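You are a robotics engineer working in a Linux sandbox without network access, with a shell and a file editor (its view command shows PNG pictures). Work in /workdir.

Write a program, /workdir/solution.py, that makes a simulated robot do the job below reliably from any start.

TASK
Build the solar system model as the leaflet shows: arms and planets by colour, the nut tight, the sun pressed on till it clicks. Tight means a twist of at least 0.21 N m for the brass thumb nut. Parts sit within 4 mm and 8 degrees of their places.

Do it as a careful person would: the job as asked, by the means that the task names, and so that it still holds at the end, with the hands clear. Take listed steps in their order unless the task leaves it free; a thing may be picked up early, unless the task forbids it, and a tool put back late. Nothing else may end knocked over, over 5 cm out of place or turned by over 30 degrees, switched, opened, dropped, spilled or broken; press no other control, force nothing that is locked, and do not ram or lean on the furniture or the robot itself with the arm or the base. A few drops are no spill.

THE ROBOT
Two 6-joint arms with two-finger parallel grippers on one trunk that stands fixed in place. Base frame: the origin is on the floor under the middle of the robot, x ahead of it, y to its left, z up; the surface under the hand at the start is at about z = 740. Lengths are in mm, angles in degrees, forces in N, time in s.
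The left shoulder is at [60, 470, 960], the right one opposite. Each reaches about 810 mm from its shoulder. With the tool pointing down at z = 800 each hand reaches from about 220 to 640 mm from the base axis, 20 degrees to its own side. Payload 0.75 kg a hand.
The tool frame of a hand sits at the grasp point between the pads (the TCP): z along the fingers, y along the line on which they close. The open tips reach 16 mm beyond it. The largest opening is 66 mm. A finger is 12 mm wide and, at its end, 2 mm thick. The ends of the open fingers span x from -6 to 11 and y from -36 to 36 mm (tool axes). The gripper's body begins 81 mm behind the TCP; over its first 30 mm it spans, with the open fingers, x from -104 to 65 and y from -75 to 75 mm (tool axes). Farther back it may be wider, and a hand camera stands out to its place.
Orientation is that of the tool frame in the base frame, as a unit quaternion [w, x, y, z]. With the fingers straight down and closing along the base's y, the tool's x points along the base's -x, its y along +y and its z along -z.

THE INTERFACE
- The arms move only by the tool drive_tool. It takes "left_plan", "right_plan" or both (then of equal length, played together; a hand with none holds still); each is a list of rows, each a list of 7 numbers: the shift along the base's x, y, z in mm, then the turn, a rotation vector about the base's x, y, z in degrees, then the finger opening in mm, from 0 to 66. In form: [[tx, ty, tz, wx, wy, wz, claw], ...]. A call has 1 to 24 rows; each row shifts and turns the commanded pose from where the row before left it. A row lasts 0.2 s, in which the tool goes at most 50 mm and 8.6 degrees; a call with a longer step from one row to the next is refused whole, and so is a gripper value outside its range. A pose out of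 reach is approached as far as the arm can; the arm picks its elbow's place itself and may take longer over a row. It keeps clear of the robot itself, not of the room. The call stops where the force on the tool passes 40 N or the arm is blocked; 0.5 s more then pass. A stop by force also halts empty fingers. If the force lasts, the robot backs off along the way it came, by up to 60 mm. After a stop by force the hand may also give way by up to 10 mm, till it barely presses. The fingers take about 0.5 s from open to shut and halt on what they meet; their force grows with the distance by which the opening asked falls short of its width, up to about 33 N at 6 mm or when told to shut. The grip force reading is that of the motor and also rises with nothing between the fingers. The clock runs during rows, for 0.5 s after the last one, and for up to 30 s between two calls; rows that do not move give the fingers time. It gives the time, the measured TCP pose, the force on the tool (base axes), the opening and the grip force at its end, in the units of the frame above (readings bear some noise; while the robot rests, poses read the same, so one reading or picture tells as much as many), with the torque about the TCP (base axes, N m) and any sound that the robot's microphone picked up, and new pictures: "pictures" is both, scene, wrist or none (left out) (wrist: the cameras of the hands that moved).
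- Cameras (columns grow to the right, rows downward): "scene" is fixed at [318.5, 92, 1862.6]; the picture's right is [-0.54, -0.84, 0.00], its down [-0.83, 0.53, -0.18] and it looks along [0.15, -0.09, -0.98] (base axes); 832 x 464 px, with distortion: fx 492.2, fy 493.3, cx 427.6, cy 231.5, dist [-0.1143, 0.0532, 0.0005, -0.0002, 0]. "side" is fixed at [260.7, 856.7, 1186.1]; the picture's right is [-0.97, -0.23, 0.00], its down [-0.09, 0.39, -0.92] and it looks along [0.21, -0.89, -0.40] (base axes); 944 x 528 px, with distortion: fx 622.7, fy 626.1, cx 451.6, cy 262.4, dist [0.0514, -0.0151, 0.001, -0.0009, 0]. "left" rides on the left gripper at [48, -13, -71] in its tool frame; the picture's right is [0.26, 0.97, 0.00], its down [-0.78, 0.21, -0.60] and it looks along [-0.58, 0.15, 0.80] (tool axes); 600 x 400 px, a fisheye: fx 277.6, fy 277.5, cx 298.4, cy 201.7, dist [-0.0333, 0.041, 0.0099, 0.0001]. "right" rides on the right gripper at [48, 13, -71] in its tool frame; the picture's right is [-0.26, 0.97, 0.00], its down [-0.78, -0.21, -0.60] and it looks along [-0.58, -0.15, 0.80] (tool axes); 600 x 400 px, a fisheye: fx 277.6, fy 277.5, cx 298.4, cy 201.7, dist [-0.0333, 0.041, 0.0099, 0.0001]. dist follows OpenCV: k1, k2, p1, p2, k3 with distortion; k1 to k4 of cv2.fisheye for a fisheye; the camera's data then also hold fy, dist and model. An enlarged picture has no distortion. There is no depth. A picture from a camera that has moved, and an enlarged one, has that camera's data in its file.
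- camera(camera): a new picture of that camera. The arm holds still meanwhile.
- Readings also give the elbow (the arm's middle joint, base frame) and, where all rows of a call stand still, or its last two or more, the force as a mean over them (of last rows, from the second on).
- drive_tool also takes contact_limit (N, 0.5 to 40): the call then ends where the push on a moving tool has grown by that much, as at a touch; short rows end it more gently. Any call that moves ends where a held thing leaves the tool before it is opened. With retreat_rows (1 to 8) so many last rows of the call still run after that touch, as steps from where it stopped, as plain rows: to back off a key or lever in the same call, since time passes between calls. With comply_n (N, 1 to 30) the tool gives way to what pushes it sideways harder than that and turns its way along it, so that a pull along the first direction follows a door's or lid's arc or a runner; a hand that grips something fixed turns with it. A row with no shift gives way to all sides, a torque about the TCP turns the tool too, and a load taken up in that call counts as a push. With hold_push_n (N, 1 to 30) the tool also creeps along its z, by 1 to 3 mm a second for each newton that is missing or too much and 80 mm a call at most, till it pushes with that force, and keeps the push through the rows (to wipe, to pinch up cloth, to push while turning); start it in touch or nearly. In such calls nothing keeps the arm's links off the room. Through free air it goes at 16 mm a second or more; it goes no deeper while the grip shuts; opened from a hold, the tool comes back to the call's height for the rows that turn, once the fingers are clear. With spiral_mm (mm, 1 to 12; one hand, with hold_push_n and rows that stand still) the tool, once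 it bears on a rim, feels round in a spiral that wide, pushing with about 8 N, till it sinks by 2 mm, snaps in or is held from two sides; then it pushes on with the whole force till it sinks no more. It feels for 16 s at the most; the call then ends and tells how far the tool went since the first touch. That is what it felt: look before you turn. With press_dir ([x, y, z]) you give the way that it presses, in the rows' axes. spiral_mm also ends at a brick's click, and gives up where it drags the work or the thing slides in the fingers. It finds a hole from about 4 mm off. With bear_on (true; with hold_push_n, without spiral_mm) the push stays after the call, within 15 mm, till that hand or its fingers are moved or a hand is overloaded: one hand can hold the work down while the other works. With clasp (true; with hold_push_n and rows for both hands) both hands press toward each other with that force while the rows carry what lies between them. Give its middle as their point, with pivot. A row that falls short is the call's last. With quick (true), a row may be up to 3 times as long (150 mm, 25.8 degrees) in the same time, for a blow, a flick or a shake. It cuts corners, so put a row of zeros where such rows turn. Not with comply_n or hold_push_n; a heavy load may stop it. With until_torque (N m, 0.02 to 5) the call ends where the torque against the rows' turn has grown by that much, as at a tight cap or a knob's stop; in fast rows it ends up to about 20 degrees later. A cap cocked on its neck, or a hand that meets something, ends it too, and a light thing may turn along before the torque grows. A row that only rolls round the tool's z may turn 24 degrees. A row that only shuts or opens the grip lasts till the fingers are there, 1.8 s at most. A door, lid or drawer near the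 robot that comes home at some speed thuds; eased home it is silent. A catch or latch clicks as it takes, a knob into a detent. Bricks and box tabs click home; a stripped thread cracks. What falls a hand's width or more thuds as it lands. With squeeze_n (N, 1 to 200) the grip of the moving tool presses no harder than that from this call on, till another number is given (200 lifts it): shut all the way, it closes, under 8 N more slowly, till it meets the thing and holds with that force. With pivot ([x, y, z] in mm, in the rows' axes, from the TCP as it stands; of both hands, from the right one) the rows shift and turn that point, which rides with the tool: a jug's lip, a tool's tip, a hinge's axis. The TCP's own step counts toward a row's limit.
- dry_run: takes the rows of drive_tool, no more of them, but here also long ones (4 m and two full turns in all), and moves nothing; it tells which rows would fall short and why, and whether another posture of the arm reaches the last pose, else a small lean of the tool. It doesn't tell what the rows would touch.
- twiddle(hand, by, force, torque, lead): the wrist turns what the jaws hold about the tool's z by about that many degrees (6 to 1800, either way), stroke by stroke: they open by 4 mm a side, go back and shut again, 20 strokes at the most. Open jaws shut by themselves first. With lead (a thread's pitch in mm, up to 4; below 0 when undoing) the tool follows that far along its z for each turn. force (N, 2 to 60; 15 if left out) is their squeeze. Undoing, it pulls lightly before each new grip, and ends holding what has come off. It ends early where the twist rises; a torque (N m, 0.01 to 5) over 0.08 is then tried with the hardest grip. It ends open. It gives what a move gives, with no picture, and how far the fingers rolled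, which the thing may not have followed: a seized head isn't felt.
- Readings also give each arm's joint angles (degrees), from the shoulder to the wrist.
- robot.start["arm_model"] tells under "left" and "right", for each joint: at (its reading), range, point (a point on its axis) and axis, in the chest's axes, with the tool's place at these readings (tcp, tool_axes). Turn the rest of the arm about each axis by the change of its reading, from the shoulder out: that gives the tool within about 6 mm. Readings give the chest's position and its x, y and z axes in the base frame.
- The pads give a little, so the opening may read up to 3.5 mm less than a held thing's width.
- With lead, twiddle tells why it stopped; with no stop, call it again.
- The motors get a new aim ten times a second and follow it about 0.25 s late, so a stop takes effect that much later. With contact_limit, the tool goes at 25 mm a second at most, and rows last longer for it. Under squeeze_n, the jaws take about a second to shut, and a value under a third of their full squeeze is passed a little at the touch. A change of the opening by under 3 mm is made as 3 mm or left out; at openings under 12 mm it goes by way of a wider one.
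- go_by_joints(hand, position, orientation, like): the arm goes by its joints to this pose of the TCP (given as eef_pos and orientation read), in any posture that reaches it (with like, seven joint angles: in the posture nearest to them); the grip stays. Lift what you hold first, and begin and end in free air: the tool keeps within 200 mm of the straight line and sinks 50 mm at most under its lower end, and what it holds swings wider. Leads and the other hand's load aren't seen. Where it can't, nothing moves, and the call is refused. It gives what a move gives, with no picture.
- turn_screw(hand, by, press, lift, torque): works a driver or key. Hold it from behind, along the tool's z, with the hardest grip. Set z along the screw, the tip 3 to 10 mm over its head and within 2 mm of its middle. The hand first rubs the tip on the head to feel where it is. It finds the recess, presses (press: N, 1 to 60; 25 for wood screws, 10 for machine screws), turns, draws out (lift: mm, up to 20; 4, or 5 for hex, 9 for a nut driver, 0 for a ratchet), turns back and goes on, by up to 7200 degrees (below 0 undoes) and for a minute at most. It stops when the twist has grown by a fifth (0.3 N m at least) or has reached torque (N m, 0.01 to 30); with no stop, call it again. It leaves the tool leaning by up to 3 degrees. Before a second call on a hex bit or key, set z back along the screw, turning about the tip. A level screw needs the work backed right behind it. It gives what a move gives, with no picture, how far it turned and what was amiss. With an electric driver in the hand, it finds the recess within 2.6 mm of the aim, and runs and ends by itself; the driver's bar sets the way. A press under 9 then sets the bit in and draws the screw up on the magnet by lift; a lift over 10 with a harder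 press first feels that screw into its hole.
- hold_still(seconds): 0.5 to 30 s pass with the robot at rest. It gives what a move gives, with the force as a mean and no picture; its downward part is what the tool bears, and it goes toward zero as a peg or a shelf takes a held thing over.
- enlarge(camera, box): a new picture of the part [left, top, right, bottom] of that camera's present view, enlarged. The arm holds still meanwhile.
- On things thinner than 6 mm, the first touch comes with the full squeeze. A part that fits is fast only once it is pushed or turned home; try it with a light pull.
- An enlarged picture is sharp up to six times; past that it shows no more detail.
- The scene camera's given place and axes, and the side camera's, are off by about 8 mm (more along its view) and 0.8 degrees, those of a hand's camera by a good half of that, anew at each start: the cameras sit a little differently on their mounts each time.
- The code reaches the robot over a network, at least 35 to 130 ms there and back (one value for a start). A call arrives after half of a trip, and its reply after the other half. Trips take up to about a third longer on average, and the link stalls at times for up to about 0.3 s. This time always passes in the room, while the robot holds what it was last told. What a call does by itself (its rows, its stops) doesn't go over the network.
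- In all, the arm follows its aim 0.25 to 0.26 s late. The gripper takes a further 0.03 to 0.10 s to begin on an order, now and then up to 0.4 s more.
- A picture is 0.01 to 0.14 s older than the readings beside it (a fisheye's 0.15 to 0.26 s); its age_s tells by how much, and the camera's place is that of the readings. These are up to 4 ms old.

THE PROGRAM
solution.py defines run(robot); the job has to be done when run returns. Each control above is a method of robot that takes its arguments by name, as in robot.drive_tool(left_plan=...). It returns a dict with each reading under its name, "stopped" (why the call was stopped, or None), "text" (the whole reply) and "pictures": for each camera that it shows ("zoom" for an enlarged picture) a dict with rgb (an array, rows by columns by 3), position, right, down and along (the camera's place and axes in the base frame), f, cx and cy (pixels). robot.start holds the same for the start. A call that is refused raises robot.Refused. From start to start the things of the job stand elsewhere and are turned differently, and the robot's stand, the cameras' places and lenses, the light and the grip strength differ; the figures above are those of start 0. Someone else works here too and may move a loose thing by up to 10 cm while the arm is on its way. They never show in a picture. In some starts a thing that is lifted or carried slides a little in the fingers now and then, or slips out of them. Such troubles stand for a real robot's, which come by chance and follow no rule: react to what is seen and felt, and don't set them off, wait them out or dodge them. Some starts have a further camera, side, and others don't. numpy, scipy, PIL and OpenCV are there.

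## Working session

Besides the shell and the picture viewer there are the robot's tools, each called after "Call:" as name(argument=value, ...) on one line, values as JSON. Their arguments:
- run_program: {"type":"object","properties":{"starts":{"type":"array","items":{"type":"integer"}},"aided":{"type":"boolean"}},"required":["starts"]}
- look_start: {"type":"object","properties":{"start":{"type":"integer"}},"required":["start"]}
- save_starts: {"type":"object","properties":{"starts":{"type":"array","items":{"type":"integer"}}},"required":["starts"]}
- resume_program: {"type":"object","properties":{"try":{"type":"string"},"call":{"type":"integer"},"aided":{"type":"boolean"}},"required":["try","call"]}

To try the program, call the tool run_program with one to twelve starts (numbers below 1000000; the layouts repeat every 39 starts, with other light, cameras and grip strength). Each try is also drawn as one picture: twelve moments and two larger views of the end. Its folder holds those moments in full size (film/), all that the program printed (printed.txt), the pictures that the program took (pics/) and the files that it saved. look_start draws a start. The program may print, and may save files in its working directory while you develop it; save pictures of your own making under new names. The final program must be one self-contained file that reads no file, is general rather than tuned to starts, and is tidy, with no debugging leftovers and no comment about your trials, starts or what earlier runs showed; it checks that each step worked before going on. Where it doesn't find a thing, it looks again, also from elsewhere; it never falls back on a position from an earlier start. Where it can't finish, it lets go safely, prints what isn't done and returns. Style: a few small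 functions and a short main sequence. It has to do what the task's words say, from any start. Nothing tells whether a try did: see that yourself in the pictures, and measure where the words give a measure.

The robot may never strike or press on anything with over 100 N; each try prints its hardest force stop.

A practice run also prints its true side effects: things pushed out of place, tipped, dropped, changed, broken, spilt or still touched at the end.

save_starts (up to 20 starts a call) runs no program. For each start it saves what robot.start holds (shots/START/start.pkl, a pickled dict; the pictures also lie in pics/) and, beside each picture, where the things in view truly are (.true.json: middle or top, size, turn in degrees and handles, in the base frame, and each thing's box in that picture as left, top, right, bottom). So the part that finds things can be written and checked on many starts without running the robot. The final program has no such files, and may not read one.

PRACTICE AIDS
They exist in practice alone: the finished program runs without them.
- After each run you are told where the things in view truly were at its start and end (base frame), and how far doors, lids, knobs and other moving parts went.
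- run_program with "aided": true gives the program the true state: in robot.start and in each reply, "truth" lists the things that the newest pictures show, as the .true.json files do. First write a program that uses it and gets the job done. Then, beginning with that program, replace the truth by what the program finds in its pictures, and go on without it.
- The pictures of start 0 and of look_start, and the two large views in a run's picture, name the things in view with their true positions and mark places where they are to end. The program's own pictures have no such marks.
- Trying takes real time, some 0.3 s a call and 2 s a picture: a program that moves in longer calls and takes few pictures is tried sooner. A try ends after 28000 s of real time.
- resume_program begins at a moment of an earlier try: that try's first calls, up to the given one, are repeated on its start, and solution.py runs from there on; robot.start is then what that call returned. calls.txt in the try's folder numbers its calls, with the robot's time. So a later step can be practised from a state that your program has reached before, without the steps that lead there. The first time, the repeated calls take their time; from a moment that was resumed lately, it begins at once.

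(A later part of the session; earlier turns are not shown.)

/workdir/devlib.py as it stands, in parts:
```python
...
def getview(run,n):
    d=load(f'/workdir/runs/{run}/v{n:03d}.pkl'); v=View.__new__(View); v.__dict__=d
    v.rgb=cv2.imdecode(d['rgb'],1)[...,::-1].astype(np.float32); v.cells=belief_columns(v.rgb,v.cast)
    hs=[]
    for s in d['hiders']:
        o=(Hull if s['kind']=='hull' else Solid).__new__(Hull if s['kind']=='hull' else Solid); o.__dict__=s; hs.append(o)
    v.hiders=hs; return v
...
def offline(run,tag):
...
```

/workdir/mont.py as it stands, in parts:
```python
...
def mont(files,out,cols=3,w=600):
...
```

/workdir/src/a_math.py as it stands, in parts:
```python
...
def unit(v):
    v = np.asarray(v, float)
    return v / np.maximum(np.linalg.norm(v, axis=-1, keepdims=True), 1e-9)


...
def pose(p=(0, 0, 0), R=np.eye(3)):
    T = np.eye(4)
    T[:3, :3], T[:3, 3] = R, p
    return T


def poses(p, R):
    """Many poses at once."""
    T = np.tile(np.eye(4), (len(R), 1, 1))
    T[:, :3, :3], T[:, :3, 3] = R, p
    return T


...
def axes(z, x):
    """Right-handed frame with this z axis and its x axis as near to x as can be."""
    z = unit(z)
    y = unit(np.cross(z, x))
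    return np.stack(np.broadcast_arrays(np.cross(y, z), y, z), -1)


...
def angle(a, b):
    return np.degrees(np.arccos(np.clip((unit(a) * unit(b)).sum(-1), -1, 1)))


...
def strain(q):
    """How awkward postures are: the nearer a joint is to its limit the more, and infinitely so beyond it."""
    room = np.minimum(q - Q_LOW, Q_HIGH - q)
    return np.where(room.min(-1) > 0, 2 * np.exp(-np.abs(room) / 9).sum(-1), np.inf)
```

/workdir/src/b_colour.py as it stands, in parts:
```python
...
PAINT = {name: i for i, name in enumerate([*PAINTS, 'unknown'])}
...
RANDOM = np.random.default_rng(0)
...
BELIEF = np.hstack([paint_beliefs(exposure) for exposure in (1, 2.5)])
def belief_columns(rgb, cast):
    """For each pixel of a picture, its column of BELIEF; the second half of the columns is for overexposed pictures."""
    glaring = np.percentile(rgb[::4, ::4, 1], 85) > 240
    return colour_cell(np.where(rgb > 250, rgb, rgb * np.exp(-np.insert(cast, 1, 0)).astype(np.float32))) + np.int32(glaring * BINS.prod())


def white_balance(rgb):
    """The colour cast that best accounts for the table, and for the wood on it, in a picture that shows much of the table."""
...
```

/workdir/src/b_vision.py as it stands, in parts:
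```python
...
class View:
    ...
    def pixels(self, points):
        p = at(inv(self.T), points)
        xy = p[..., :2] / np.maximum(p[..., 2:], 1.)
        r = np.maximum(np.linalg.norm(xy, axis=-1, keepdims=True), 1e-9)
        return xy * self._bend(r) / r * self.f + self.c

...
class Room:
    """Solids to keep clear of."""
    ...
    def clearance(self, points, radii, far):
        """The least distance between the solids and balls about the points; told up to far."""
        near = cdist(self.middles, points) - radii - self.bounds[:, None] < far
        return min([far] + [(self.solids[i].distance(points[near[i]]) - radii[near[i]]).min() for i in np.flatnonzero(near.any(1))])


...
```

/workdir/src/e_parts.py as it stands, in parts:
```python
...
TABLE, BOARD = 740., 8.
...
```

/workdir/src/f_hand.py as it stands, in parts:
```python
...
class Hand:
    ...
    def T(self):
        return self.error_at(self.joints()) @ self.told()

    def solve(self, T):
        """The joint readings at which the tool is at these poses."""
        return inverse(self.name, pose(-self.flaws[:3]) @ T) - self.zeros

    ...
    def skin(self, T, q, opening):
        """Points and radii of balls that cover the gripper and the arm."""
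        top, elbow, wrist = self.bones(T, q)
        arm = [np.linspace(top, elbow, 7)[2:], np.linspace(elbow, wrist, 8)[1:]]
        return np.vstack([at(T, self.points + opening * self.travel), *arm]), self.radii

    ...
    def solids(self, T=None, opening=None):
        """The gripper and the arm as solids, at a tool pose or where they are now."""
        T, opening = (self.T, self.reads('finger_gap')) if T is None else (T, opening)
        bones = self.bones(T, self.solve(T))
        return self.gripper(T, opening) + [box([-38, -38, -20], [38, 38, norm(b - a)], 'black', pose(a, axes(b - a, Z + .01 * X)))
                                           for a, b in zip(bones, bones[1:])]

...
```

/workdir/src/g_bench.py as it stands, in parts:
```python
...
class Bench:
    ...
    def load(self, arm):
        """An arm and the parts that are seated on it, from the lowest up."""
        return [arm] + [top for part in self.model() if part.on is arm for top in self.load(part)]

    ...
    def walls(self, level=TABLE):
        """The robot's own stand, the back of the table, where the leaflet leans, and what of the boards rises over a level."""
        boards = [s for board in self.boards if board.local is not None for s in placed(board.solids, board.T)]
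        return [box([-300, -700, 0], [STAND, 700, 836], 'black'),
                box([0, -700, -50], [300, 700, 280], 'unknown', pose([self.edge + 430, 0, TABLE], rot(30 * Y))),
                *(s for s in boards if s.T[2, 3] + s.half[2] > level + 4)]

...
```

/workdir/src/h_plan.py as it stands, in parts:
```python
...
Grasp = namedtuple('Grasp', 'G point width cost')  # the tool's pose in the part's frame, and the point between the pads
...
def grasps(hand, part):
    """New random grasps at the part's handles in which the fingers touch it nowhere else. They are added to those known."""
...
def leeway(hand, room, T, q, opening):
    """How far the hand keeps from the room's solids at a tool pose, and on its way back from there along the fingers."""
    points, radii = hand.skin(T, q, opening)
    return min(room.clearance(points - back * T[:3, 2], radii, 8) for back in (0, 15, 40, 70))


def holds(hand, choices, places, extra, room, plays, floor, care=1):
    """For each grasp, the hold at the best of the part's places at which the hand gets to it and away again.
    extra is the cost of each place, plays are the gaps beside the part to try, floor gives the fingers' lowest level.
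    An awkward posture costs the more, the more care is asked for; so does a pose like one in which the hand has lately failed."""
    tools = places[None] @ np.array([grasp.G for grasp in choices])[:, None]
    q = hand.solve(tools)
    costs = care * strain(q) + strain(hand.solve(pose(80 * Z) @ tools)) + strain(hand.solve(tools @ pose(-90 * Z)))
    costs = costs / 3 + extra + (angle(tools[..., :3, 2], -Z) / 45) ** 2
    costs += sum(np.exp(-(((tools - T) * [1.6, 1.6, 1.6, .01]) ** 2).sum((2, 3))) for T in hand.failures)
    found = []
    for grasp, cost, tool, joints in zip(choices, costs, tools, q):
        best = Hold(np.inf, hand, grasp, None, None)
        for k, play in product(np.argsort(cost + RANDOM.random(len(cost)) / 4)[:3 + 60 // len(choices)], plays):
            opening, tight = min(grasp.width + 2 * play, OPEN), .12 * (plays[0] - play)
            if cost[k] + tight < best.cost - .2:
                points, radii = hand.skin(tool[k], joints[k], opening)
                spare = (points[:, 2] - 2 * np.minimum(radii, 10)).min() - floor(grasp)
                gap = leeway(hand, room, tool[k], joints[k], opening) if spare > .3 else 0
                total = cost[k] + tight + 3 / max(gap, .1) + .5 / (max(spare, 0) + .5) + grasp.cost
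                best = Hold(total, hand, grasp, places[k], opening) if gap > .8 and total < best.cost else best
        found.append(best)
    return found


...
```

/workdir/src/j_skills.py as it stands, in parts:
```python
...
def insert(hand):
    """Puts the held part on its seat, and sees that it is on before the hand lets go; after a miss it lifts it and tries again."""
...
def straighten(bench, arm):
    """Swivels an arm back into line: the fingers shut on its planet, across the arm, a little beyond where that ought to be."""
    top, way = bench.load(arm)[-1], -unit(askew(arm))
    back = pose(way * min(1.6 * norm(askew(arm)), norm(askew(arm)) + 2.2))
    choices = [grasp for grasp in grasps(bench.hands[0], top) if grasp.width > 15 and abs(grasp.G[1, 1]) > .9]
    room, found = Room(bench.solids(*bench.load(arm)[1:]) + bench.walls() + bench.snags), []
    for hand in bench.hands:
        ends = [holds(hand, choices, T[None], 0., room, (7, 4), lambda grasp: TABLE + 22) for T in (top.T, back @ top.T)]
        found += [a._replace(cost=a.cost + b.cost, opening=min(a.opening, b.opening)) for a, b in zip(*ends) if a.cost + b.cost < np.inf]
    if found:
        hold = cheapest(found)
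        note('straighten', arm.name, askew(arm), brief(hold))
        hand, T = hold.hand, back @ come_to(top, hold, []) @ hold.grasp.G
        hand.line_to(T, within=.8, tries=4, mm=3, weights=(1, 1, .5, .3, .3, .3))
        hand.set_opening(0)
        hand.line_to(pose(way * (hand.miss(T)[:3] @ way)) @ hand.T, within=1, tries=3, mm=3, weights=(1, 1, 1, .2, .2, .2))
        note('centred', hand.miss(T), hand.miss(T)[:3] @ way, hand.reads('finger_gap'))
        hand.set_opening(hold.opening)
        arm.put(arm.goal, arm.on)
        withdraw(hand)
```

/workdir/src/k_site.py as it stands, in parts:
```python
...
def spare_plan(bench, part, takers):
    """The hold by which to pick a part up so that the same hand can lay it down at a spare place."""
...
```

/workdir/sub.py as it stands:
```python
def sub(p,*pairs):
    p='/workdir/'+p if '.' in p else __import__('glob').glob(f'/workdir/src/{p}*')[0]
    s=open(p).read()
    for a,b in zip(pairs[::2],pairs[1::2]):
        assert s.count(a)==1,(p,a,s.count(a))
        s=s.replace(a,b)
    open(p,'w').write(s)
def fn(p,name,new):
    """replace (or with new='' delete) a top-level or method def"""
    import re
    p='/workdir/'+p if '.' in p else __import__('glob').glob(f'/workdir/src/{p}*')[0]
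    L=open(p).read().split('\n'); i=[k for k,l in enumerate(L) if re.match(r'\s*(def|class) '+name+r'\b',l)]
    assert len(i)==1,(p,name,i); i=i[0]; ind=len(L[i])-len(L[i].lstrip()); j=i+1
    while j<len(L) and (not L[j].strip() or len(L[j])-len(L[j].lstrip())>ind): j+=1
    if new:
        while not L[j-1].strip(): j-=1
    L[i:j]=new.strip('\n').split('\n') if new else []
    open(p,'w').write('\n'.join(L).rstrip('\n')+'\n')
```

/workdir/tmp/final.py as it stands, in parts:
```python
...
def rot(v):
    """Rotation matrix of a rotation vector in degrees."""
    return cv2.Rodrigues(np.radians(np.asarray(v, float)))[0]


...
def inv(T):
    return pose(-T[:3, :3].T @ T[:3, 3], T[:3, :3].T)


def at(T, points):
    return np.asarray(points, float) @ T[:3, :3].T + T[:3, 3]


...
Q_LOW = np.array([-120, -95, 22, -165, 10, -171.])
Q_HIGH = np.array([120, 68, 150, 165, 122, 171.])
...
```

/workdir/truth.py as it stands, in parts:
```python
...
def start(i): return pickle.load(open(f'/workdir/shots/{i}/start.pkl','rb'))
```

```bash
cd /workdir; for x in "045_start21 jupiter" "045_start27 jupiter" "045_start26 jupiter.arm" "044_start17 sun" "044_start19 venus"; do set -- $x; echo "== $1"; awk '/STATE located/{exit} {print}' runs/$1/log.txt | grep -E "(picked out|locate) $2" | cut -d' ' -f4- | cut -c1-100; done
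```

```text
== 045_start21
picked out jupiter arm 0.20 0.20 [435.5 354.6 763.7] 151
picked out jupiter 0.05 0.08 [400.4 342.7 771.9] 107
picked out jupiter 0.06 0.09 [409.  325.3 812.5] 4
locate jupiter 2 0.03 [398.2 345.4 756.8] 127 60.16
picked out jupiter 0.02 0.03 [214.2 386.5 776.3] 48
locate jupiter 2 0.01 [214.6 385.2 776.1] 59 1.37
picked out jupiter 0.04 0.06 [399.5 346.7 762.5] 108
locate jupiter 2 0.02 [402.3 347.9 759.5] 89 4.31
picked out jupiter 0.39 0.39 [ 300.5 -332.4  780.5] 29
locate jupiter 2 0.30 [ 301.3 -333.1  786.8] 0 6.34
locate jupiter 3 0.31 [ 301.4 -332.8  786.3] 0 0.56
locate jupiter arm 2 0.62 [430.2 352.4 755.2] 89 10.23
== 045_start27
picked out jupiter 0.37 0.37 [ 352.2 -359.6  776.7] 23
picked out jupiter arm 0.03 0.03 [388.8 560.6 751.3] 175
picked out jupiter arm 0.04 0.20 [521.7 -52.5 758.8] 77
locate jupiter 2 0.27 [ 359.1 -346.4  787.9] 8 18.69
locate jupiter 3 0.30 [ 359.  -346.5  787.4] 0 0.53
locate jupiter 4 0.63 [ 359.6 -346.6  787.5] 0 0.66
locate jupiter arm 2 0.00 [ 537.9 -110.2  767.2] 18 60.55
picked out jupiter arm 0.01 0.01 [378.7 583.  757.7] 151
locate jupiter arm 2 0.02 [316.4 629.8 755.1] 60 78.02
picked out jupiter arm 0.02 0.02 [288.6 626.3 752. ] 112
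locate jupiter arm 2 0.01 [345.7 566.8 754.9] 45 82.53
picked out jupiter arm 0.44 0.44 [480.6 328.2 777.6] 169
locate jupiter arm 2 0.60 [479.1 326.  769. ] 0 8.94
== 045_start26
picked out jupiter arm 0.17 0.17 [448.4 617.  761.1] 152
locate jupiter arm 2 0.62 [490.  515.6 744.7] 88 110.88
== 044_start17
picked out sun 0.67 0.67 [ 692.4 -216.6  773.5] 71
locate sun 2 0.37 [ 694.2 -134.   767.2] 155 82.81
locate sun 3 0.44 [ 694.1 -134.3  767.2] 111 0.34
== 044_start19
picked out venus arm 0.59 0.59 [585.1 329.4 759.1] 3
picked out venus 0.44 0.44 [ 516.1 -438.5  786. ] 20
locate venus 2 0.10 [ 515.2 -439.8  778.3] 0 7.79
locate venus 3 0.01 [ 516.8 -414.8  754.3] 58 39.53
picked out venus 0.37 0.37 [ 557.8 -388.3  765.5] 5
locate venus 2 0.30 [ 558.5 -385.1  777.4] 0 12.32
locate venus 3 0.28 [ 558.  -384.8  777.6] 0 0.65
locate venus arm 2 0.51 [584.3 319.3 770.5] 0 15.30
```

```bash
cd /workdir; cat > tmp/a1.py <<'EOF'
import sys; sys.path.insert(0,'/workdir')
from devlib import *
ims=[]
for r,nm in [('045_start21','jupiter'),('045_start27','jupiter arm')]:
    b=offline(r,'located'); ns=[int(l.split()[4]) for l in open(f'runs/{r}/log.txt') if ' pic ' in l and 'scene' in l]
    v=getview(r,ns[1]); v.cast=white_balance(v.rgb); v.cells=belief_columns(v.rgb,v.cast); p=b.parts[nm]; x,y=v.pixels(p.centre).astype(int); sl=np.s_[max(y-70,0):y+70,x-70:x+70]
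    ims+=[cv2.resize(v.rgb[sl][...,::-1].astype(np.uint8),(280,280)),cv2.resize((np.dstack([BELIEF[PAINT[q]][v.cells[sl]] for q in ('wood','floor',p.colour)])*255).astype(np.uint8),(280,280))]
    print(v.rgb[y+3,x+3],v.cast)
mont(ims,'tmp/m.png',4,280)
EOF
./py tmp/a1.py; W=170 ./lv 045_start26 3080 3260 "pic|stem" | cut -c1-170 | head -40; cat src/k_site.py
```

```text
[249. 221. 156.] [-0.07  0.05]
[251. 232. 202.] [ 0.02 -0.03]
3096 locate base 0.29 [-0.1 -0.7 0 0 0 -7.7]
3103 locate base 0.64 [0.3 -0.3 0 0 0 0.1]
3113 support 0.46 [-0.4 -0.3 -0.2 -0.1 -0.1 -0.3]
3113 seen rise nut 0.12 [0 -0.2 -0.2 0 -0.1 0 ]
3121 locate sun 2 0.50 [675.2 -50 767.2] 58 0.30
3158 locate sun 2 0.49 [675.2 -50.4 767.2] 58 0.43
3158 TROUBLE no hand can take the sun out of the way
3196 locate base 0.63 [0.4 0.2 0 0 0 0.2]
3207 locate sun 2 0.56 [675.1 -49.7 766.8] 58 0.80
3251 locate sun 2 0.42 [674.9 -49.8 766.7] 71 0.23
3251 TROUBLE no hand can take the sun out of the way


# ---------------------------------------------------------------- making room for the model
PIN_RADII = np.array([SOCKET_RING + length - 12 for _, _, length, _ in PLANETS.values()])
SWEEP = np.maximum(PIN_RADII + [radius for *_, radius in PLANETS.values()], 95)


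def gap_to_site(points, base, middles):
    """For each middle that the base may be slid to, how far points lie outside the finished model there and outside the base's way."""
    offsets, ways = points[:, :2] - middles[:, None, :2], (base[:3, 3] - middles)[:, None, :2]
    turns = np.degrees(np.arctan2(offsets[..., 1], offsets[..., 0])) - bearing(base[:3, 0])
    along = np.clip((offsets * ways).sum(-1) / ((ways ** 2).sum(-1) + 1), 0, 1)
    beside = np.linalg.norm(offsets - along[..., None] * ways, axis=-1) - 75
    return np.minimum(np.linalg.norm(offsets, axis=-1) - np.interp(turns, np.arange(0, 360, 45), SWEEP, period=360), beside)


def gaps_of_parts(bench, middles):
    return {part: gap_to_site(at(part.T, part.skin[:40]), bench.base.T, middles).min(1) for part in bench.loose()}


def choose_site(bench):
    """The place on bare table for the base's middle at which the hands reach all its seats and few parts are in the way."""
    start = bench.base.T
    middles = np.vstack([start[:3, 3], bench.places[np.minimum(bench.rim, bench.off_boards()) > 92]])
    pins = middles[:, None] + [radius * heading(bearing(start[:3, 0]) + 45 * i) for i, radius in enumerate(PIN_RADII)]

    def beyond(hand, points, reach):
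        return np.maximum(np.linalg.norm(points[..., :2] - shoulder(hand)[:2], axis=-1) - reach, 0)

    costs = (beyond('right', middles, 550) / 18) ** 2 + (beyond('left', middles, 570) / 50) ** 2
    costs += ((beyond('right', pins, 600) / 70) ** 2 + np.maximum(bench.edge + 20 - pins[..., 0], 0) / 90).sum(1)
    costs += ((beyond('right', pins[:, :3], 570) / 25) ** 2).sum(1) + (np.maximum(STAND + 65 - pins[..., 0].min(1), 0) / 15) ** 2
    costs += np.linalg.norm(middles - start[:3, 3], axis=1) / 200
    costs += sum((2 if part.kind == 'arm' else 1.2) * np.clip((40 - gap) / 20, 0, 1) for part, gap in gaps_of_parts(bench, middles).items())
    note('site', start[:3, 3], bearing(start[:3, 0]), costs[0], middles[costs.argmin()], costs.min())
    return middles[costs.argmin()]


def in_the_way(bench):
    return [part for part, gap in gaps_of_parts(bench, bench.site[None]).items() if gap[0] < 20]


def spare_holds(hand, part, choices, takers=()):
    """The holds by which a hand can lay a part on the table or a board, away from the other parts and from the model's site,
    and in reach of the takers. A ball, which may roll, is kept far from the table's rim."""
    bench, places, off_boards = hand.bench, hand.bench.places, hand.bench.off_boards()
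    others = np.vstack([at(other.T, other.skin[:40]) for other in bench.loose() + bench.model() if other is not part])
    gaps = [np.min([bench.rim, np.abs(off_boards), distances(bench.walls(TABLE + BOARD), places + 12 * Z)], 0) + 15,
            gap_to_site(places, bench.base.T, bench.site[None])[0] - 15, cdist(places[:, :2], others[:, :2]).min(1) - 10]
    costs = np.exp((35 + part.size - np.min(gaps, 0)) / 15) + np.exp((70 + 60 * part.stemmed - bench.rim) / 30)
    far = {name: np.exp((np.linalg.norm(places - shoulder(name), axis=1) - 650) / 40) for name in SIDE}
    costs += sum(far[each.name] for each in {hand, *takers}) + np.minimum(far['right'], 2 * PASSING)
    spots = np.argsort(costs)[(100 * RANDOM.random(150) ** 4).astype(int)]
    R = Rotation.from_rotvec(RANDOM.uniform(0, 2 * np.pi, (150, 1)) * Z).as_matrix() @ RANDOM.choice([*part.rests, part.T[:3, :3]], 150)
    heights = BOARD * (off_boards[spots] < 0) - (R @ part.skin.T)[:, 2].min(1)
    lying = poses(places[spots] - R @ part.middle * [1, 1, 0] + heights[:, None] * Z, R)
    return holds(hand, choices, lying, costs[spots], Room(bench.solids(part) + bench.walls()), (7,), lambda grasp: TABLE - 4)


def set_down(hand, takers=()):
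    """Lays the held part down at a spare place."""
    part = hand.held
    hold = spare_holds(hand, part, [present_hold(hand).grasp], takers)[0]
    if hold.T is None:
        raise Trouble(f'there is no place to lay the {part.name} down')
    tool = hold.T @ hold.grasp.G
    park(hand.other)
    travel(hand, above_clutter(hand, tool, Z))
    hand.line_to(pose(12 * Z) @ tool, within=4, tries=2, mm=25)
    hand.line_to(tool, tries=1, mm=4)
    hand.push(1, 1)
    note('set down', part.name, part.centre, int(angle(part.T[:3, 2], Z)), hand.miss(tool))
    let_go(hand, 7)
    withdraw(hand)


def spare_plan(bench, part, takers):
    """The hold by which to pick a part up so that the same hand can lay it down at a spare place."""
    routes, part.grasps = [], []
    for good_enough in (9, 12, 20, 40, 40, np.inf):
        choices = grasps(bench.hands[0], part)
        routes += [Route(a.cost + b.cost, a, b) for hand in bench.hands
                   for a, b in zip(pick_holds(hand, part, choices), spare_holds(hand, part, choices, takers))]
        if cheapest(routes).cost < good_enough:
            note('SPARE', part.name, len(part.grasps), cheapest(routes).cost, brief(cheapest(routes).first))
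            return cheapest(routes).first
    raise Trouble(f'no hand can take the {part.name} out of the way')


def clear_away(bench, part, takers=()):
    """Moves a loose part out of the model's way, to where the takers reach it."""
    if not part.carrier:
        views = locate(bench, part)
        pick(part, spare_plan(bench, part, takers), views)
    set_down(part.carrier, takers)
    locate(bench, part)


def drag_plan(bench):
    """The hand, the grasp at the post and the tool poses by which to slide the base to its site."""
    start, choices, ways = bench.base.T, grasps(bench.hands[0], bench.base), []
    stations = poses(np.linspace(start[:3, 3], bench.site, 12), [start[:3, :3]] * 12)
    tools = stations[None] @ np.array([grasp.G for grasp in choices])[:, None]
    for hand in bench.hands:
        q = hand.solve(np.concatenate([pose(70 * Z) @ tools[:, :1], tools], 1))
        costs = strain(q).max(1) + (angle(tools[:, 0, :3, 2], -Z) / 25) ** 2 - 2 * np.abs(tools[:, 0, :3, 1] @ unit(bench.site - start[:3, 3]))
        costs[np.abs(np.diff(q, axis=1)).max((1, 2)) > 45] = np.inf
        ways.append((costs.min(), hand, choices[costs.argmin()], tools[costs.argmin()]))
    cost, *way = min(ways, key=lambda way: way[0])
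    if cost == np.inf:
        raise Trouble('no hand reaches the base')
    return way


def drag_base(bench):
    """Slides the base to its site by its post, with some of its weight taken off the table."""
    base, (hand, grasp, tools) = bench.base, drag_plan(bench)
    hand.opening = 30
    park(hand.other)
    travel(hand, pose(70 * Z) @ tools[0])
    hand.line_to(pose(60 * Z) @ tools[0])
    hand.line_to(tools[0], mm=15)
    take(hand, base, grasp)
    hand.lean(5 * Z)
    shift = pose(hand.T[:3, 3] - tools[0][:3, 3])
    hand.along([shift @ tool for tool in tools[1:]], mm=15)
    hand.line_to(shift @ tools[-1], within=10, tries=1, mm=8)
    hand.push(2, 1)
    let_go(hand, 11)
    base.put(upright(base.T))
    hand.line_to(pose(75 * Z) @ hand.T, within=8, tries=2, mm=15)
    locate_base(bench)
    note('dragged', base.T[:3, 3] - bench.site, bearing(base.T[:3, 0]))
```

View /workdir/tmp/m.png

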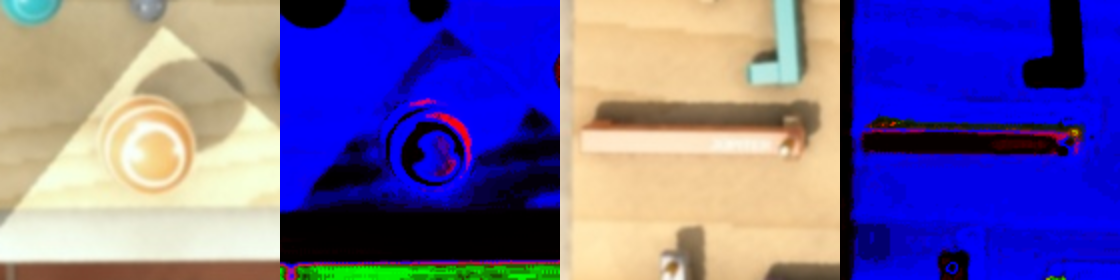

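View /workdir/runs/045_start26/film.png

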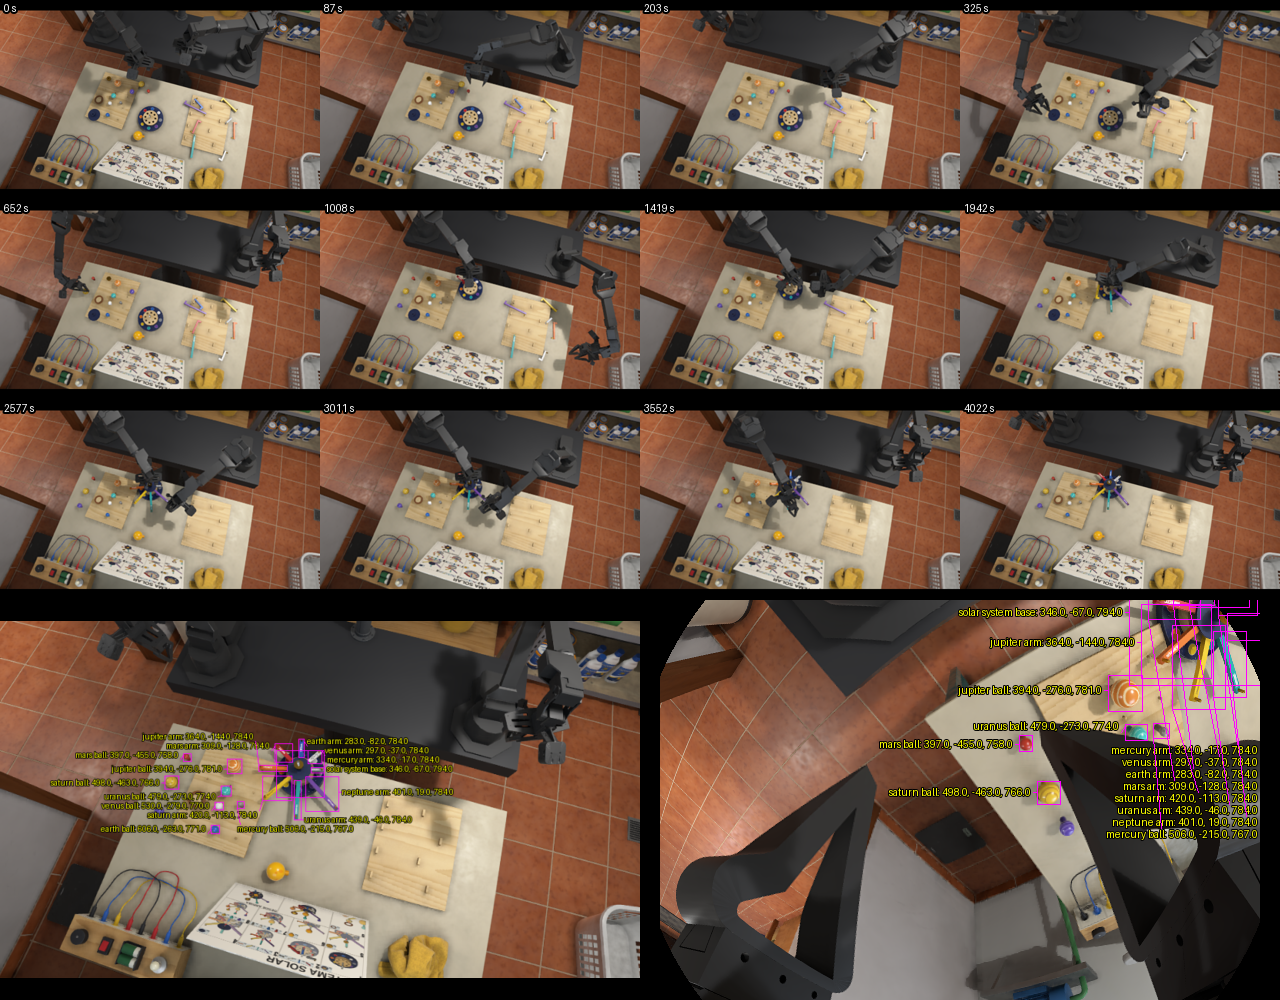

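```bash
cd /workdir; sed -n '/^# -.*arm/,$p' src/a_math.py | head -90; cat > tmp/a1.py <<'EOF'
import sys; sys.path.insert(0,'/workdir')
from devlib import *
import devlib
for r,tag,nm in (('045_start26','nut','sun'),('045_start26','earth_arm','venus arm')):
    b=offline(r,tag); p=b.parts[nm]; print(b.edge,p.centre,p.T[:3,2],p.T[:3,0],[h.flaws[:3] for h in b.hands])
    ch=grasps(b.hands[0],p)+grasps(b.hands[0],p)
    for h in b.hands:
        tools=p.T@np.array([g.G for g in ch]); q=h.solve(tools)
        s0,s1,s2=strain(q),strain(h.solve(pose(80*Z)@tools)),strain(h.solve(tools@pose(-90*Z)))
        ok=np.isfinite(s0+s1+s2); print(h.name,len(ch),np.isfinite(s0).sum(),ok.sum(),np.sort(angle(tools[ok,:3,2],-Z))[:5].round())
        room=Room(b.solids(p)+b.walls()); room2=Room(b.solids(p))
        print([(int(angle(tools[i,:3,2],-Z)),round(float(leeway(h,room,tools[i],q[i],66 if nm=='sun' else 22))),round(float(leeway(h,room2,tools[i],q[i],66 if nm=='sun' else 22))),int((h.skin(tools[i],q[i],66)[0][:,2]-2*np.minimum(h.radii,10)).min()-TABLE)) for i in np.flatnonzero(ok)[:14]])
EOF
./py tmp/a1.py
```

```text
279.0 [675.38 -50.14 766.96] [ 0.36 -0.88  0.32] [ 0.93  0.32 -0.17] [array([ 7.18,  0.09, -1.27]), array([-1.94, -3.11, -0.99])]
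left 1130 0 0 []
[]
right 1130 0 0 []
[]
279.0 [656.52 477.35 743.77] [0.22 0.98 0.  ] [-0.98  0.22 -0.  ] [array([ 7.18,  0.09, -1.27]), array([-1.94, -3.11, -0.99])]
left 970 33 33 [2. 2. 3. 5. 5.]
[(42, -4, 8, -2), (4, -4, 8, 0), (90, -10, -10, -81), (8, -4, 8, 0), (38, -4, 8, -2), (78, -10, -10, -88), (90, -30, -30, -81), (90, -10, -10, -81), (21, -4, 8, 0), (2, -4, 8, -1), (26, -4, 8, -1), (3, -4, 8, 0), (38, -4, 6, -2), (4, -4, 8, 0)]
right 970 0 0 []
[]
```

```bash
cd /workdir; sed -n '/SIDE/,$p' src/a_math.py | head -80; python3 - <<'EOF'
import json
m=__import__('pickle').load(open(sorted(__import__('glob').glob('/workdir/shots/*/start.pkl'))[0],'rb'))['arm_model']['right']
print({k:(v if k in('tcp',) else None) for k,v in m.items()} if isinstance(m,dict) else '')
for j in m['joints']: print(j['at'],j['range'])
EOF
ls shots | wc -l
```

```text
SIDE = {'left': -1, 'right': 1}
UPPER, FORE, HAND, ELBOW_SET = 305.9, 300., 199.6, 11.31
Q_LOW = np.array([-120, -95, 22, -165, 10, -171.])
Q_HIGH = np.array([120, 68, 150, 165, 122, 171.])


def shoulder(hand):
    return np.array([60., -470. * SIDE[hand], 960.])


def links(hand, q, flaws=[np.eye(4)] * 6):
    """The frames of the six joints and of the tool; flaws shift and turn each joint out of its place."""
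    s, T, frames = SIDE[hand], pose(shoulder(hand)), []
    turns = (s * q[0] * Z, (q[1] + ELBOW_SET) * Y, (q[2] - ELBOW_SET) * Y, s * q[3] * Z, q[4] * Y, s * q[5] * Z)
    for flaw, turned, length in zip(flaws, turns, (0, UPPER, FORE, 0, 0, HAND)):
        frames.append(T @ flaw @ turn(turned))
        T = frames[-1] @ pose(length * Z)
    return frames + [T]


def forward(hand, q):
    return links(hand, q)[-1]


def inverse(hand, T):
    """Joint angles for tool poses, with the elbow up and the wrist not flipped; the arm is stretched for those out of reach."""
    s = SIDE[hand]
    x, y, z = np.moveaxis(T[..., :3, 3] - HAND * T[..., :3, 2] - shoulder(hand), -1, 0)
    c = np.clip((x * x + y * y + z * z - UPPER ** 2 - FORE ** 2) / (2 * UPPER * FORE), -1, 1)
    swing, bend = np.arctan2(y, x), np.arccos(c)
    lift = np.arctan2(np.hypot(x, y), z) - np.arctan2(FORE * np.sin(bend), UPPER + FORE * c)
    back = Rotation.from_euler('zy', -np.stack([swing, lift + bend], -1).reshape(-1, 2)).as_matrix()
    M = back.reshape(T[..., :3, :3].shape) @ T[..., :3, :3]
    q = [s * swing, lift, bend, s * np.arctan2(M[..., 1, 2], M[..., 0, 2]), np.arccos(np.clip(M[..., 2, 2], -1, 1)),
         s * np.arctan2(M[..., 2, 1], -M[..., 2, 0])]
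    return np.degrees(np.stack(q, -1)) + [0, -ELBOW_SET, ELBOW_SET, 0, 0, 0]


def strain(q):
    """How awkward postures are: the nearer a joint is to its limit the more, and infinitely so beyond it."""
    room = np.minimum(q - Q_LOW, Q_HIGH - q)
    return np.where(room.min(-1) > 0, 2 * np.exp(-np.abs(room) / 9).sum(-1), np.inf)
{'at': None, 'range': None, 'point': None, 'axis': None, 'slides': None, 'tcp': [313.0, -163.9, 129.8], 'tool_axes': None}
39Traceback (most recent call last):
  File "<stdin>", line 4, in <module>
KeyError: 'joints'
```

```bash
cd /workdir; grep -E "picked out sun|locate sun" runs/045_start26/log.txt | head -3 | cut -c1-100; grep -n -A6 "^def axes\|^def poses" src/a_math.py; cat > tmp/a1.py <<'EOF'
import json,glob,numpy as np,pickle
print(pickle.load(open(sorted(glob.glob('/workdir/shots/*/start.pkl'))[0],'rb'))['arm_model']['right']['range'])
out=[]
for d in glob.glob('/workdir/shots/*'):
    f=glob.glob(d+'/**/*scene*.true.json',recursive=True)[0]; t=json.load(open(f)); t=t if isinstance(t,list) else t.get('things',t)
    for x in t:
        p=np.array(x.get('middle',x.get('top',[0,0,0])));n=x.get('name','')
        if any(k in n for k in('arm','ball','sun','nut','ring','disc')): out.append((round(min(np.hypot(p[0]-60,p[1]-s*470) for s in(1,-1))),d.split('/')[-1],n,p[:2].tolist()))
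for o in sorted(out)[::-1][:14]: print(o)
EOF
python3 tmp/a1.py
```

```text
[406 c85 t188] picked out sun 0.69 0.69 [674.9 -49.8 769.5] 58
[840 c170 t417] locate sun 2 0.35 [675.4 -50.1 767. ] 71 2.60
[6853 c1476 t3121] locate sun 2 0.50 [675.2 -50.  767.2] 58 0.30
42:def poses(p, R):
43-    """Many poses at once."""
44-    T = np.tile(np.eye(4), (len(R), 1, 1))
45-    T[:, :3, :3], T[:, :3, 3] = R, p
46-    return T
47-
48-
--
61:def axes(z, x):
62-    """Right-handed frame with this z axis and its x axis as near to x as can be."""
63-    z = unit(z)
64-    y = unit(np.cross(z, x))
65-    return np.stack(np.broadcast_arrays(np.cross(y, z), y, z), -1)
66-
67-
[[-175.0, 175.0], [-104.0, 70.0], [0.0, 0.0], [2.0, 178.0], [-175.0, 175.0], [-105.0, 126.0], [-175.0, 175.0]]
(474, '9', 'venus ball', [0, 0])
(474, '9', 'venus arm', [0, 0])
(474, '9', 'uranus ball', [0, 0])
(474, '9', 'uranus arm', [0, 0])
(474, '9', 'saturn ball', [0, 0])
(474, '9', 'saturn arm', [0, 0])
(474, '9', 'neptune arm', [0, 0])
(474, '9', 'mercury ball', [0, 0])
(474, '9', 'mercury arm', [0, 0])
(474, '9', 'mars ball', [0, 0])
(474, '9', 'mars arm', [0, 0])
(474, '9', 'jupiter ball', [0, 0])
(474, '9', 'jupiter arm', [0, 0])
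(474, '9', 'earth ball', [0, 0])
```

```bash
cd /workdir; cat > tmp/e1.py <<'EOF'
from sub import *
fn('h_','grasps','''def random_grasps(part, n):
    """Tool poses in the part's frame at its handles, each with its grip point, width and cost."""
    start, end, width, closing, lean, depths, cost = (np.array(column, float)[RANDOM_PICK] for column in zip(*part.handles))
''') if 0 else None
fn('h_','grasps','''def random_grasps(part, n):
    """Random grasps at the part's handles, as one Grasp of arrays."""
    start, end, width, closing, lean, depths, cost = (np.array(column, float)[np.arange(n) % len(column)] for column in zip(*part.handles))
    points, depth = start + RANDOM.random((n, 1)) * (end - start), RANDOM.uniform(*depths.T)
    y = unit(RANDOM.normal(size=(n, 3)) * closing)
    R = axes(np.cross(y, np.cross(RANDOM.normal(size=(n, 3)) * lean[:, None] - Z, y)), y) @ rot(-90 * Z)
    between_pads = depth[:, None] * [.17 * (part.kind != 'nut'), 0, 1] + .3 * X
    return Grasp(poses(points - np.einsum('nij,nj->ni', R, between_pads), R), points, width, cost + (depth - depths[:, 0]) / 6)


def effort(hand, tools):
    """The strain of the postures in which a hand is above tool poses, and drawn back from them along its fingers."""
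    return strain(hand.solve(pose(80 * Z) @ tools)) + strain(hand.solve(tools @ pose(-90 * Z)))


def grasps(bench, part, in_reach=False):
    """New random grasps in which the fingers touch the part nowhere else; if need be, only such as a hand reaches
    from above where the part is now. They are added to those known."""
    hand, own, known = bench.hands[0], Room(part.solids), len(part.grasps)
    every = random_grasps(part, 60000 if in_reach else 700)
    wanted = np.full(len(every.G), not in_reach)
    for each in bench.hands * in_reach:
        tools = part.T @ every.G
        wanted |= (strain(each.solve(tools)) + effort(each, tools) < np.inf) & (tools[:, 2, 2] < -.2)
    for grasp in map(Grasp, *(column[wanted][:700] for column in every)):
        if own.clearance(at(grasp.G, hand.points + (grasp.width + 3) * hand.travel), hand.radii[:len(hand.points)], 3) > .9:
            part.grasps.append(grasp)
    return part.grasps[known:]
''')
sub('h_',"    costs = care * strain(q) + strain(hand.solve(pose(80 * Z) @ tools)) + strain(hand.solve(tools @ pose(-90 * Z)))\n    costs = costs / 3 + extra","    costs = (care * strain(q) + effort(hand, tools)) / 3 + extra",
"choices = grasps(bench.hands[0], part)","choices = grasps(bench, part)")
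sub('k_',"choices = grasps(bench.hands[0], part)","choices = grasps(bench, part, good_enough > 9)","grasps(bench.hands[0], bench.base)","grasps(bench, bench.base)")
sub('j_',"grasps(bench.hands[0], top)","grasps(bench, top)")
EOF
PYTHONPATH=. python3 tmp/e1.py; grep -n "grasps(" src/*.py | cut -c1-150; cat > tmp/a1.py <<'EOF'
import sys; sys.path.insert(0,'/workdir')
from devlib import *
import devlib
for r,tag,nm in (('045_start26','nut','sun'),('045_start26','earth_arm','venus arm')):
    b=offline(r,tag); p=b.parts[nm]
    for k in range(2):
        t=time.time()
        try: h=spare_plan(b,p,b.hands); print(time.time()-t,h.hand.solve(h.T@h.grasp.G))
        except Trouble as e: print(e,len(p.grasps),time.time()-t)
EOF
./py tmp/a1.py
```

```text
src/h_plan.py:89:def random_grasps(part, n):
src/h_plan.py:104:def grasps(bench, part, in_reach=False):
src/h_plan.py:108:    every = random_grasps(part, 60000 if in_reach else 700)
src/h_plan.py:249:        choices = grasps(bench, part)
src/j_skills.py:357:    choices = [grasp for grasp in grasps(bench, top) if grasp.width > 15 and abs(grasp.G[1, 1]) > .9]
src/k_site.py:81:        choices = grasps(bench, part, good_enough > 9)
src/k_site.py:101:    start, choices, ways = bench.base.T, grasps(bench, bench.base), []Traceback (most recent call last):
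  File "/workdir/tmp/a1.py", line 8, in <module>
    try: h=spare_plan(b,p,b.hands); print(time.time()-t,h.hand.solve(h.T@h.grasp.G))
           ~~~~~~~~~~^^^^^^^^^^^^^
  File "/workdir/src/k_site.py", line 83, in spare_plan
    for a, b in zip(pick_holds(hand, part, choices), spare_holds(hand, part, choices, takers))]
                    ~~~~~~~~~~^^^^^^^^^^^^^^^^^^^^^
  File "/workdir/src/h_plan.py", line 159, in pick_holds
    return holds(hand, choices, places, np.abs(skews) / 8, room, (9, 5), floor)
  File "/workdir/src/h_plan.py", line 129, in holds
    tools = places[None] @ np.array([grasp.G for grasp in choices])[:, None]
            ~~~~~~~~~~~~~^~~~~~~~~~~~~~~~~~~~~~~~~~~~~~~~~~~~~~~~~~~~~~~~~~~
ValueError: matmul: Input operand 1 has a mismatch in its core dimension 0, with gufunc signature (n?,k),(k,m?)->(n?,m?) (size 0 is different from 4)
```

```bash
cd /workdir; cat > tmp/a1.py <<'EOF'
import sys; sys.path.insert(0,'/workdir')
from devlib import *
b=offline('045_start26','nut'); p=b.parts['sun']; h=b.hands[1]
e=random_grasps(p,200000); tools=p.T@e.G; q=h.solve(tools)
room=np.minimum(q-Q_LOW,Q_HIGH-q); ok=room.min(1)>0
print(h.zeros,h.flaws[:6]); print('ok',ok.sum(),(room>0).mean(0)); print(np.sort(angle(tools[ok,:3,2],-Z))[:10])
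for nm,t in (('lift',pose(80*Z)@tools[ok]),('back',tools[ok]@pose(-90*Z))):
    qq=h.solve(t); print(nm,(np.minimum(qq-Q_LOW,Q_HIGH-qq)>0).mean(0))
i=np.flatnonzero(ok)[np.argsort(angle(tools[ok,:3,2],-Z))[:5]]; print(q[i])
i=np.flatnonzero(room[:,2]>0); i=i[np.argsort(angle(tools[i,:3,2],-Z))[:5]]; print(q[i],angle(tools[i,:3,2],-Z))
EOF
./py tmp/a1.py
```

```text
[-1.18 -0.12 -0.15  1.6   1.05 -0.14] [-1.94 -3.11 -0.99  0.38  0.2  -1.18]
ok 0 [1.   0.   0.03 0.97 0.84 0.96]
[]
lift [nan nan nan nan nan nan]
back [nan nan nan nan nan nan]
[]
[[  35.63   76.8    24.2    -2.68   32.95   81.17]
 [  37.46   77.95   22.02  -13.92   34.88  105.91]
 [  35.7    76.98   24.12   -3.1    32.61   90.57]
 [  33.67   77.85   22.31   11.23   34.58 -104.03]
 [  37.24   77.55   23.02  -11.23   33.65  -82.46]] [45.27 45.45 45.51 45.63 45.63]/workdir/tmp/a1.py:8: RuntimeWarning: Mean of empty slice.
  qq=h.solve(t); print(nm,(np.minimum(qq-Q_LOW,Q_HIGH-qq)>0).mean(0))
numpy/_core/_methods.py:136: RuntimeWarning: invalid value encountered in divide
  ret = um.true_divide(
```

```bash
cd /workdir; f=$(ls shots/26/pics/*scene*.true.json); head -c 600 $f; cat > tmp/a1.py <<'EOF'
import json,glob,numpy as np
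out=[]
for d in glob.glob('/workdir/shots/*'):
    seen={}
    for f in glob.glob(d+'/**/*.true.json',recursive=True):
        t=json.load(open(f)); t=t if isinstance(t,list) else t.get('things',t)
        for x in t:
            p=next((v for k,v in x.items() if k.startswith(('middle','top'))),None)
            if p is not None: seen[x['name']]=p
    for n,p in seen.items():
        if any(k in n for k in('arm','ball','sun','nut','ring','disc')): out.append((round(min(np.hypot(p[0]-60,p[1]-s*470) for s in(1,-1))),d.split('/')[-1],n,p))
for o in sorted(out)[::-1][:16]: print(o)
print(set(o[2] for o in out))
EOF
python3 tmp/a1.py; grep -h "picked out sun" runs/04[145]*/log.txt | awk '{gsub(/[\[\]]/," "); x=$9;y=$10; r=sqrt((x-60)^2+(y+470)^2); l=sqrt((x-60)^2+(y-470)^2); printf "%d ", (r<l?r:l)}'
```

```text
{"time_s": 0.0, "things": [{"name": "solar system base", "centre": [550.0, -1.0, 794.0], "size": [160.0, 160.0, 108.0], "yaw": -106.0, "tilt": 0, "foot_top_z": [740.0, 848.0], "box": [359, 248, 425, 315]}, {"name": "mercury arm", "centre": [433.0, 475.0, 758.0], "size": [53.0, 12.0, 40.0], "yaw": -35.0, "tilt": 6, "foot_top_z": [736.0, 780.0], "box": [585, 278, 604, 296]}, {"name": "venus arm", "centre": [649.0, 486.0, 746.0], "size": [66.0, 12.0, 40.0], "yaw": 168.0, "tilt": 90, "foot_top_z": [740.0, 752.0], "box": [567, 364, 593, 392]}, {"name": "earth arm", "centre": [374.0, 266.0, 757.0], set()
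658 634 619 566 674 636 642 620 326 351 663 693 610 620 683 601 618 644 681 530 596 563 652 652 571 611 605 642 551 744 601 598 618 500 
```

```bash
cd /workdir; cat > tmp/e1.py <<'EOF'
from sub import *
sub('a_',"Q_HIGH = np.array([120, 68, 150,","Q_HIGH = np.array([120, 69.5, 150,")
sub('h_','''def random_grasps(part, n):
    """Random grasps at the part's handles, as one Grasp of arrays."""''','''def random_grasps(part, n, slightest):
    """Random grasps at the part's handles, as one Grasp of arrays; they may lie at least so far along the fingers."""''',
"RANDOM.uniform(*depths.T)","RANDOM.uniform(depths[:, 0], np.maximum(depths[:, 1], slightest))",
"random_grasps(part, 60000 if in_reach else 700)","random_grasps(part, *((150000, 13.5) if in_reach else (700, 0)))",
"    tools = places[None] @ np.array([grasp.G for grasp in choices])[:, None]\n","    if not choices:\n        return []\n    tools = places[None] @ np.array([grasp.G for grasp in choices])[:, None]\n")
EOF
PYTHONPATH=. python3 tmp/e1.py; cat > tmp/a1.py <<'EOF'
import sys; sys.path.insert(0,'/workdir')
from devlib import *
import devlib
for r,tag,nm in (('045_start26','nut','sun'),('045_start26','earth_arm','venus arm')):
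    b=offline(r,tag); p=b.parts[nm]
    for k in range(2):
        t=time.time()
        try: h=spare_plan(b,p,b.hands); print(time.time()-t,h.hand.solve(h.T@h.grasp.G),inv(h.grasp.G)[:3,3])
        except Trouble as e: print(e,len(p.grasps),time.time()-t)
EOF
./py tmp/a1.py
```

```text
no hand can take the sun out of the way 617 10.576813459396362
no hand can take the sun out of the way 607 10.135359048843384
no hand can take the venus arm out of the way 1676 24.50183343887329
SPARE venus arm 979 16.613142946235936 (left c6.1 p[14.  0.  5.] w10.0 z[-0.2 -1.   0. ] lean15 o20.0)
12.598673105239868 [ -6.31  62.31  46.32  16.29  65.69 -20.94] [-11.28  -5.    16.5 ]
```

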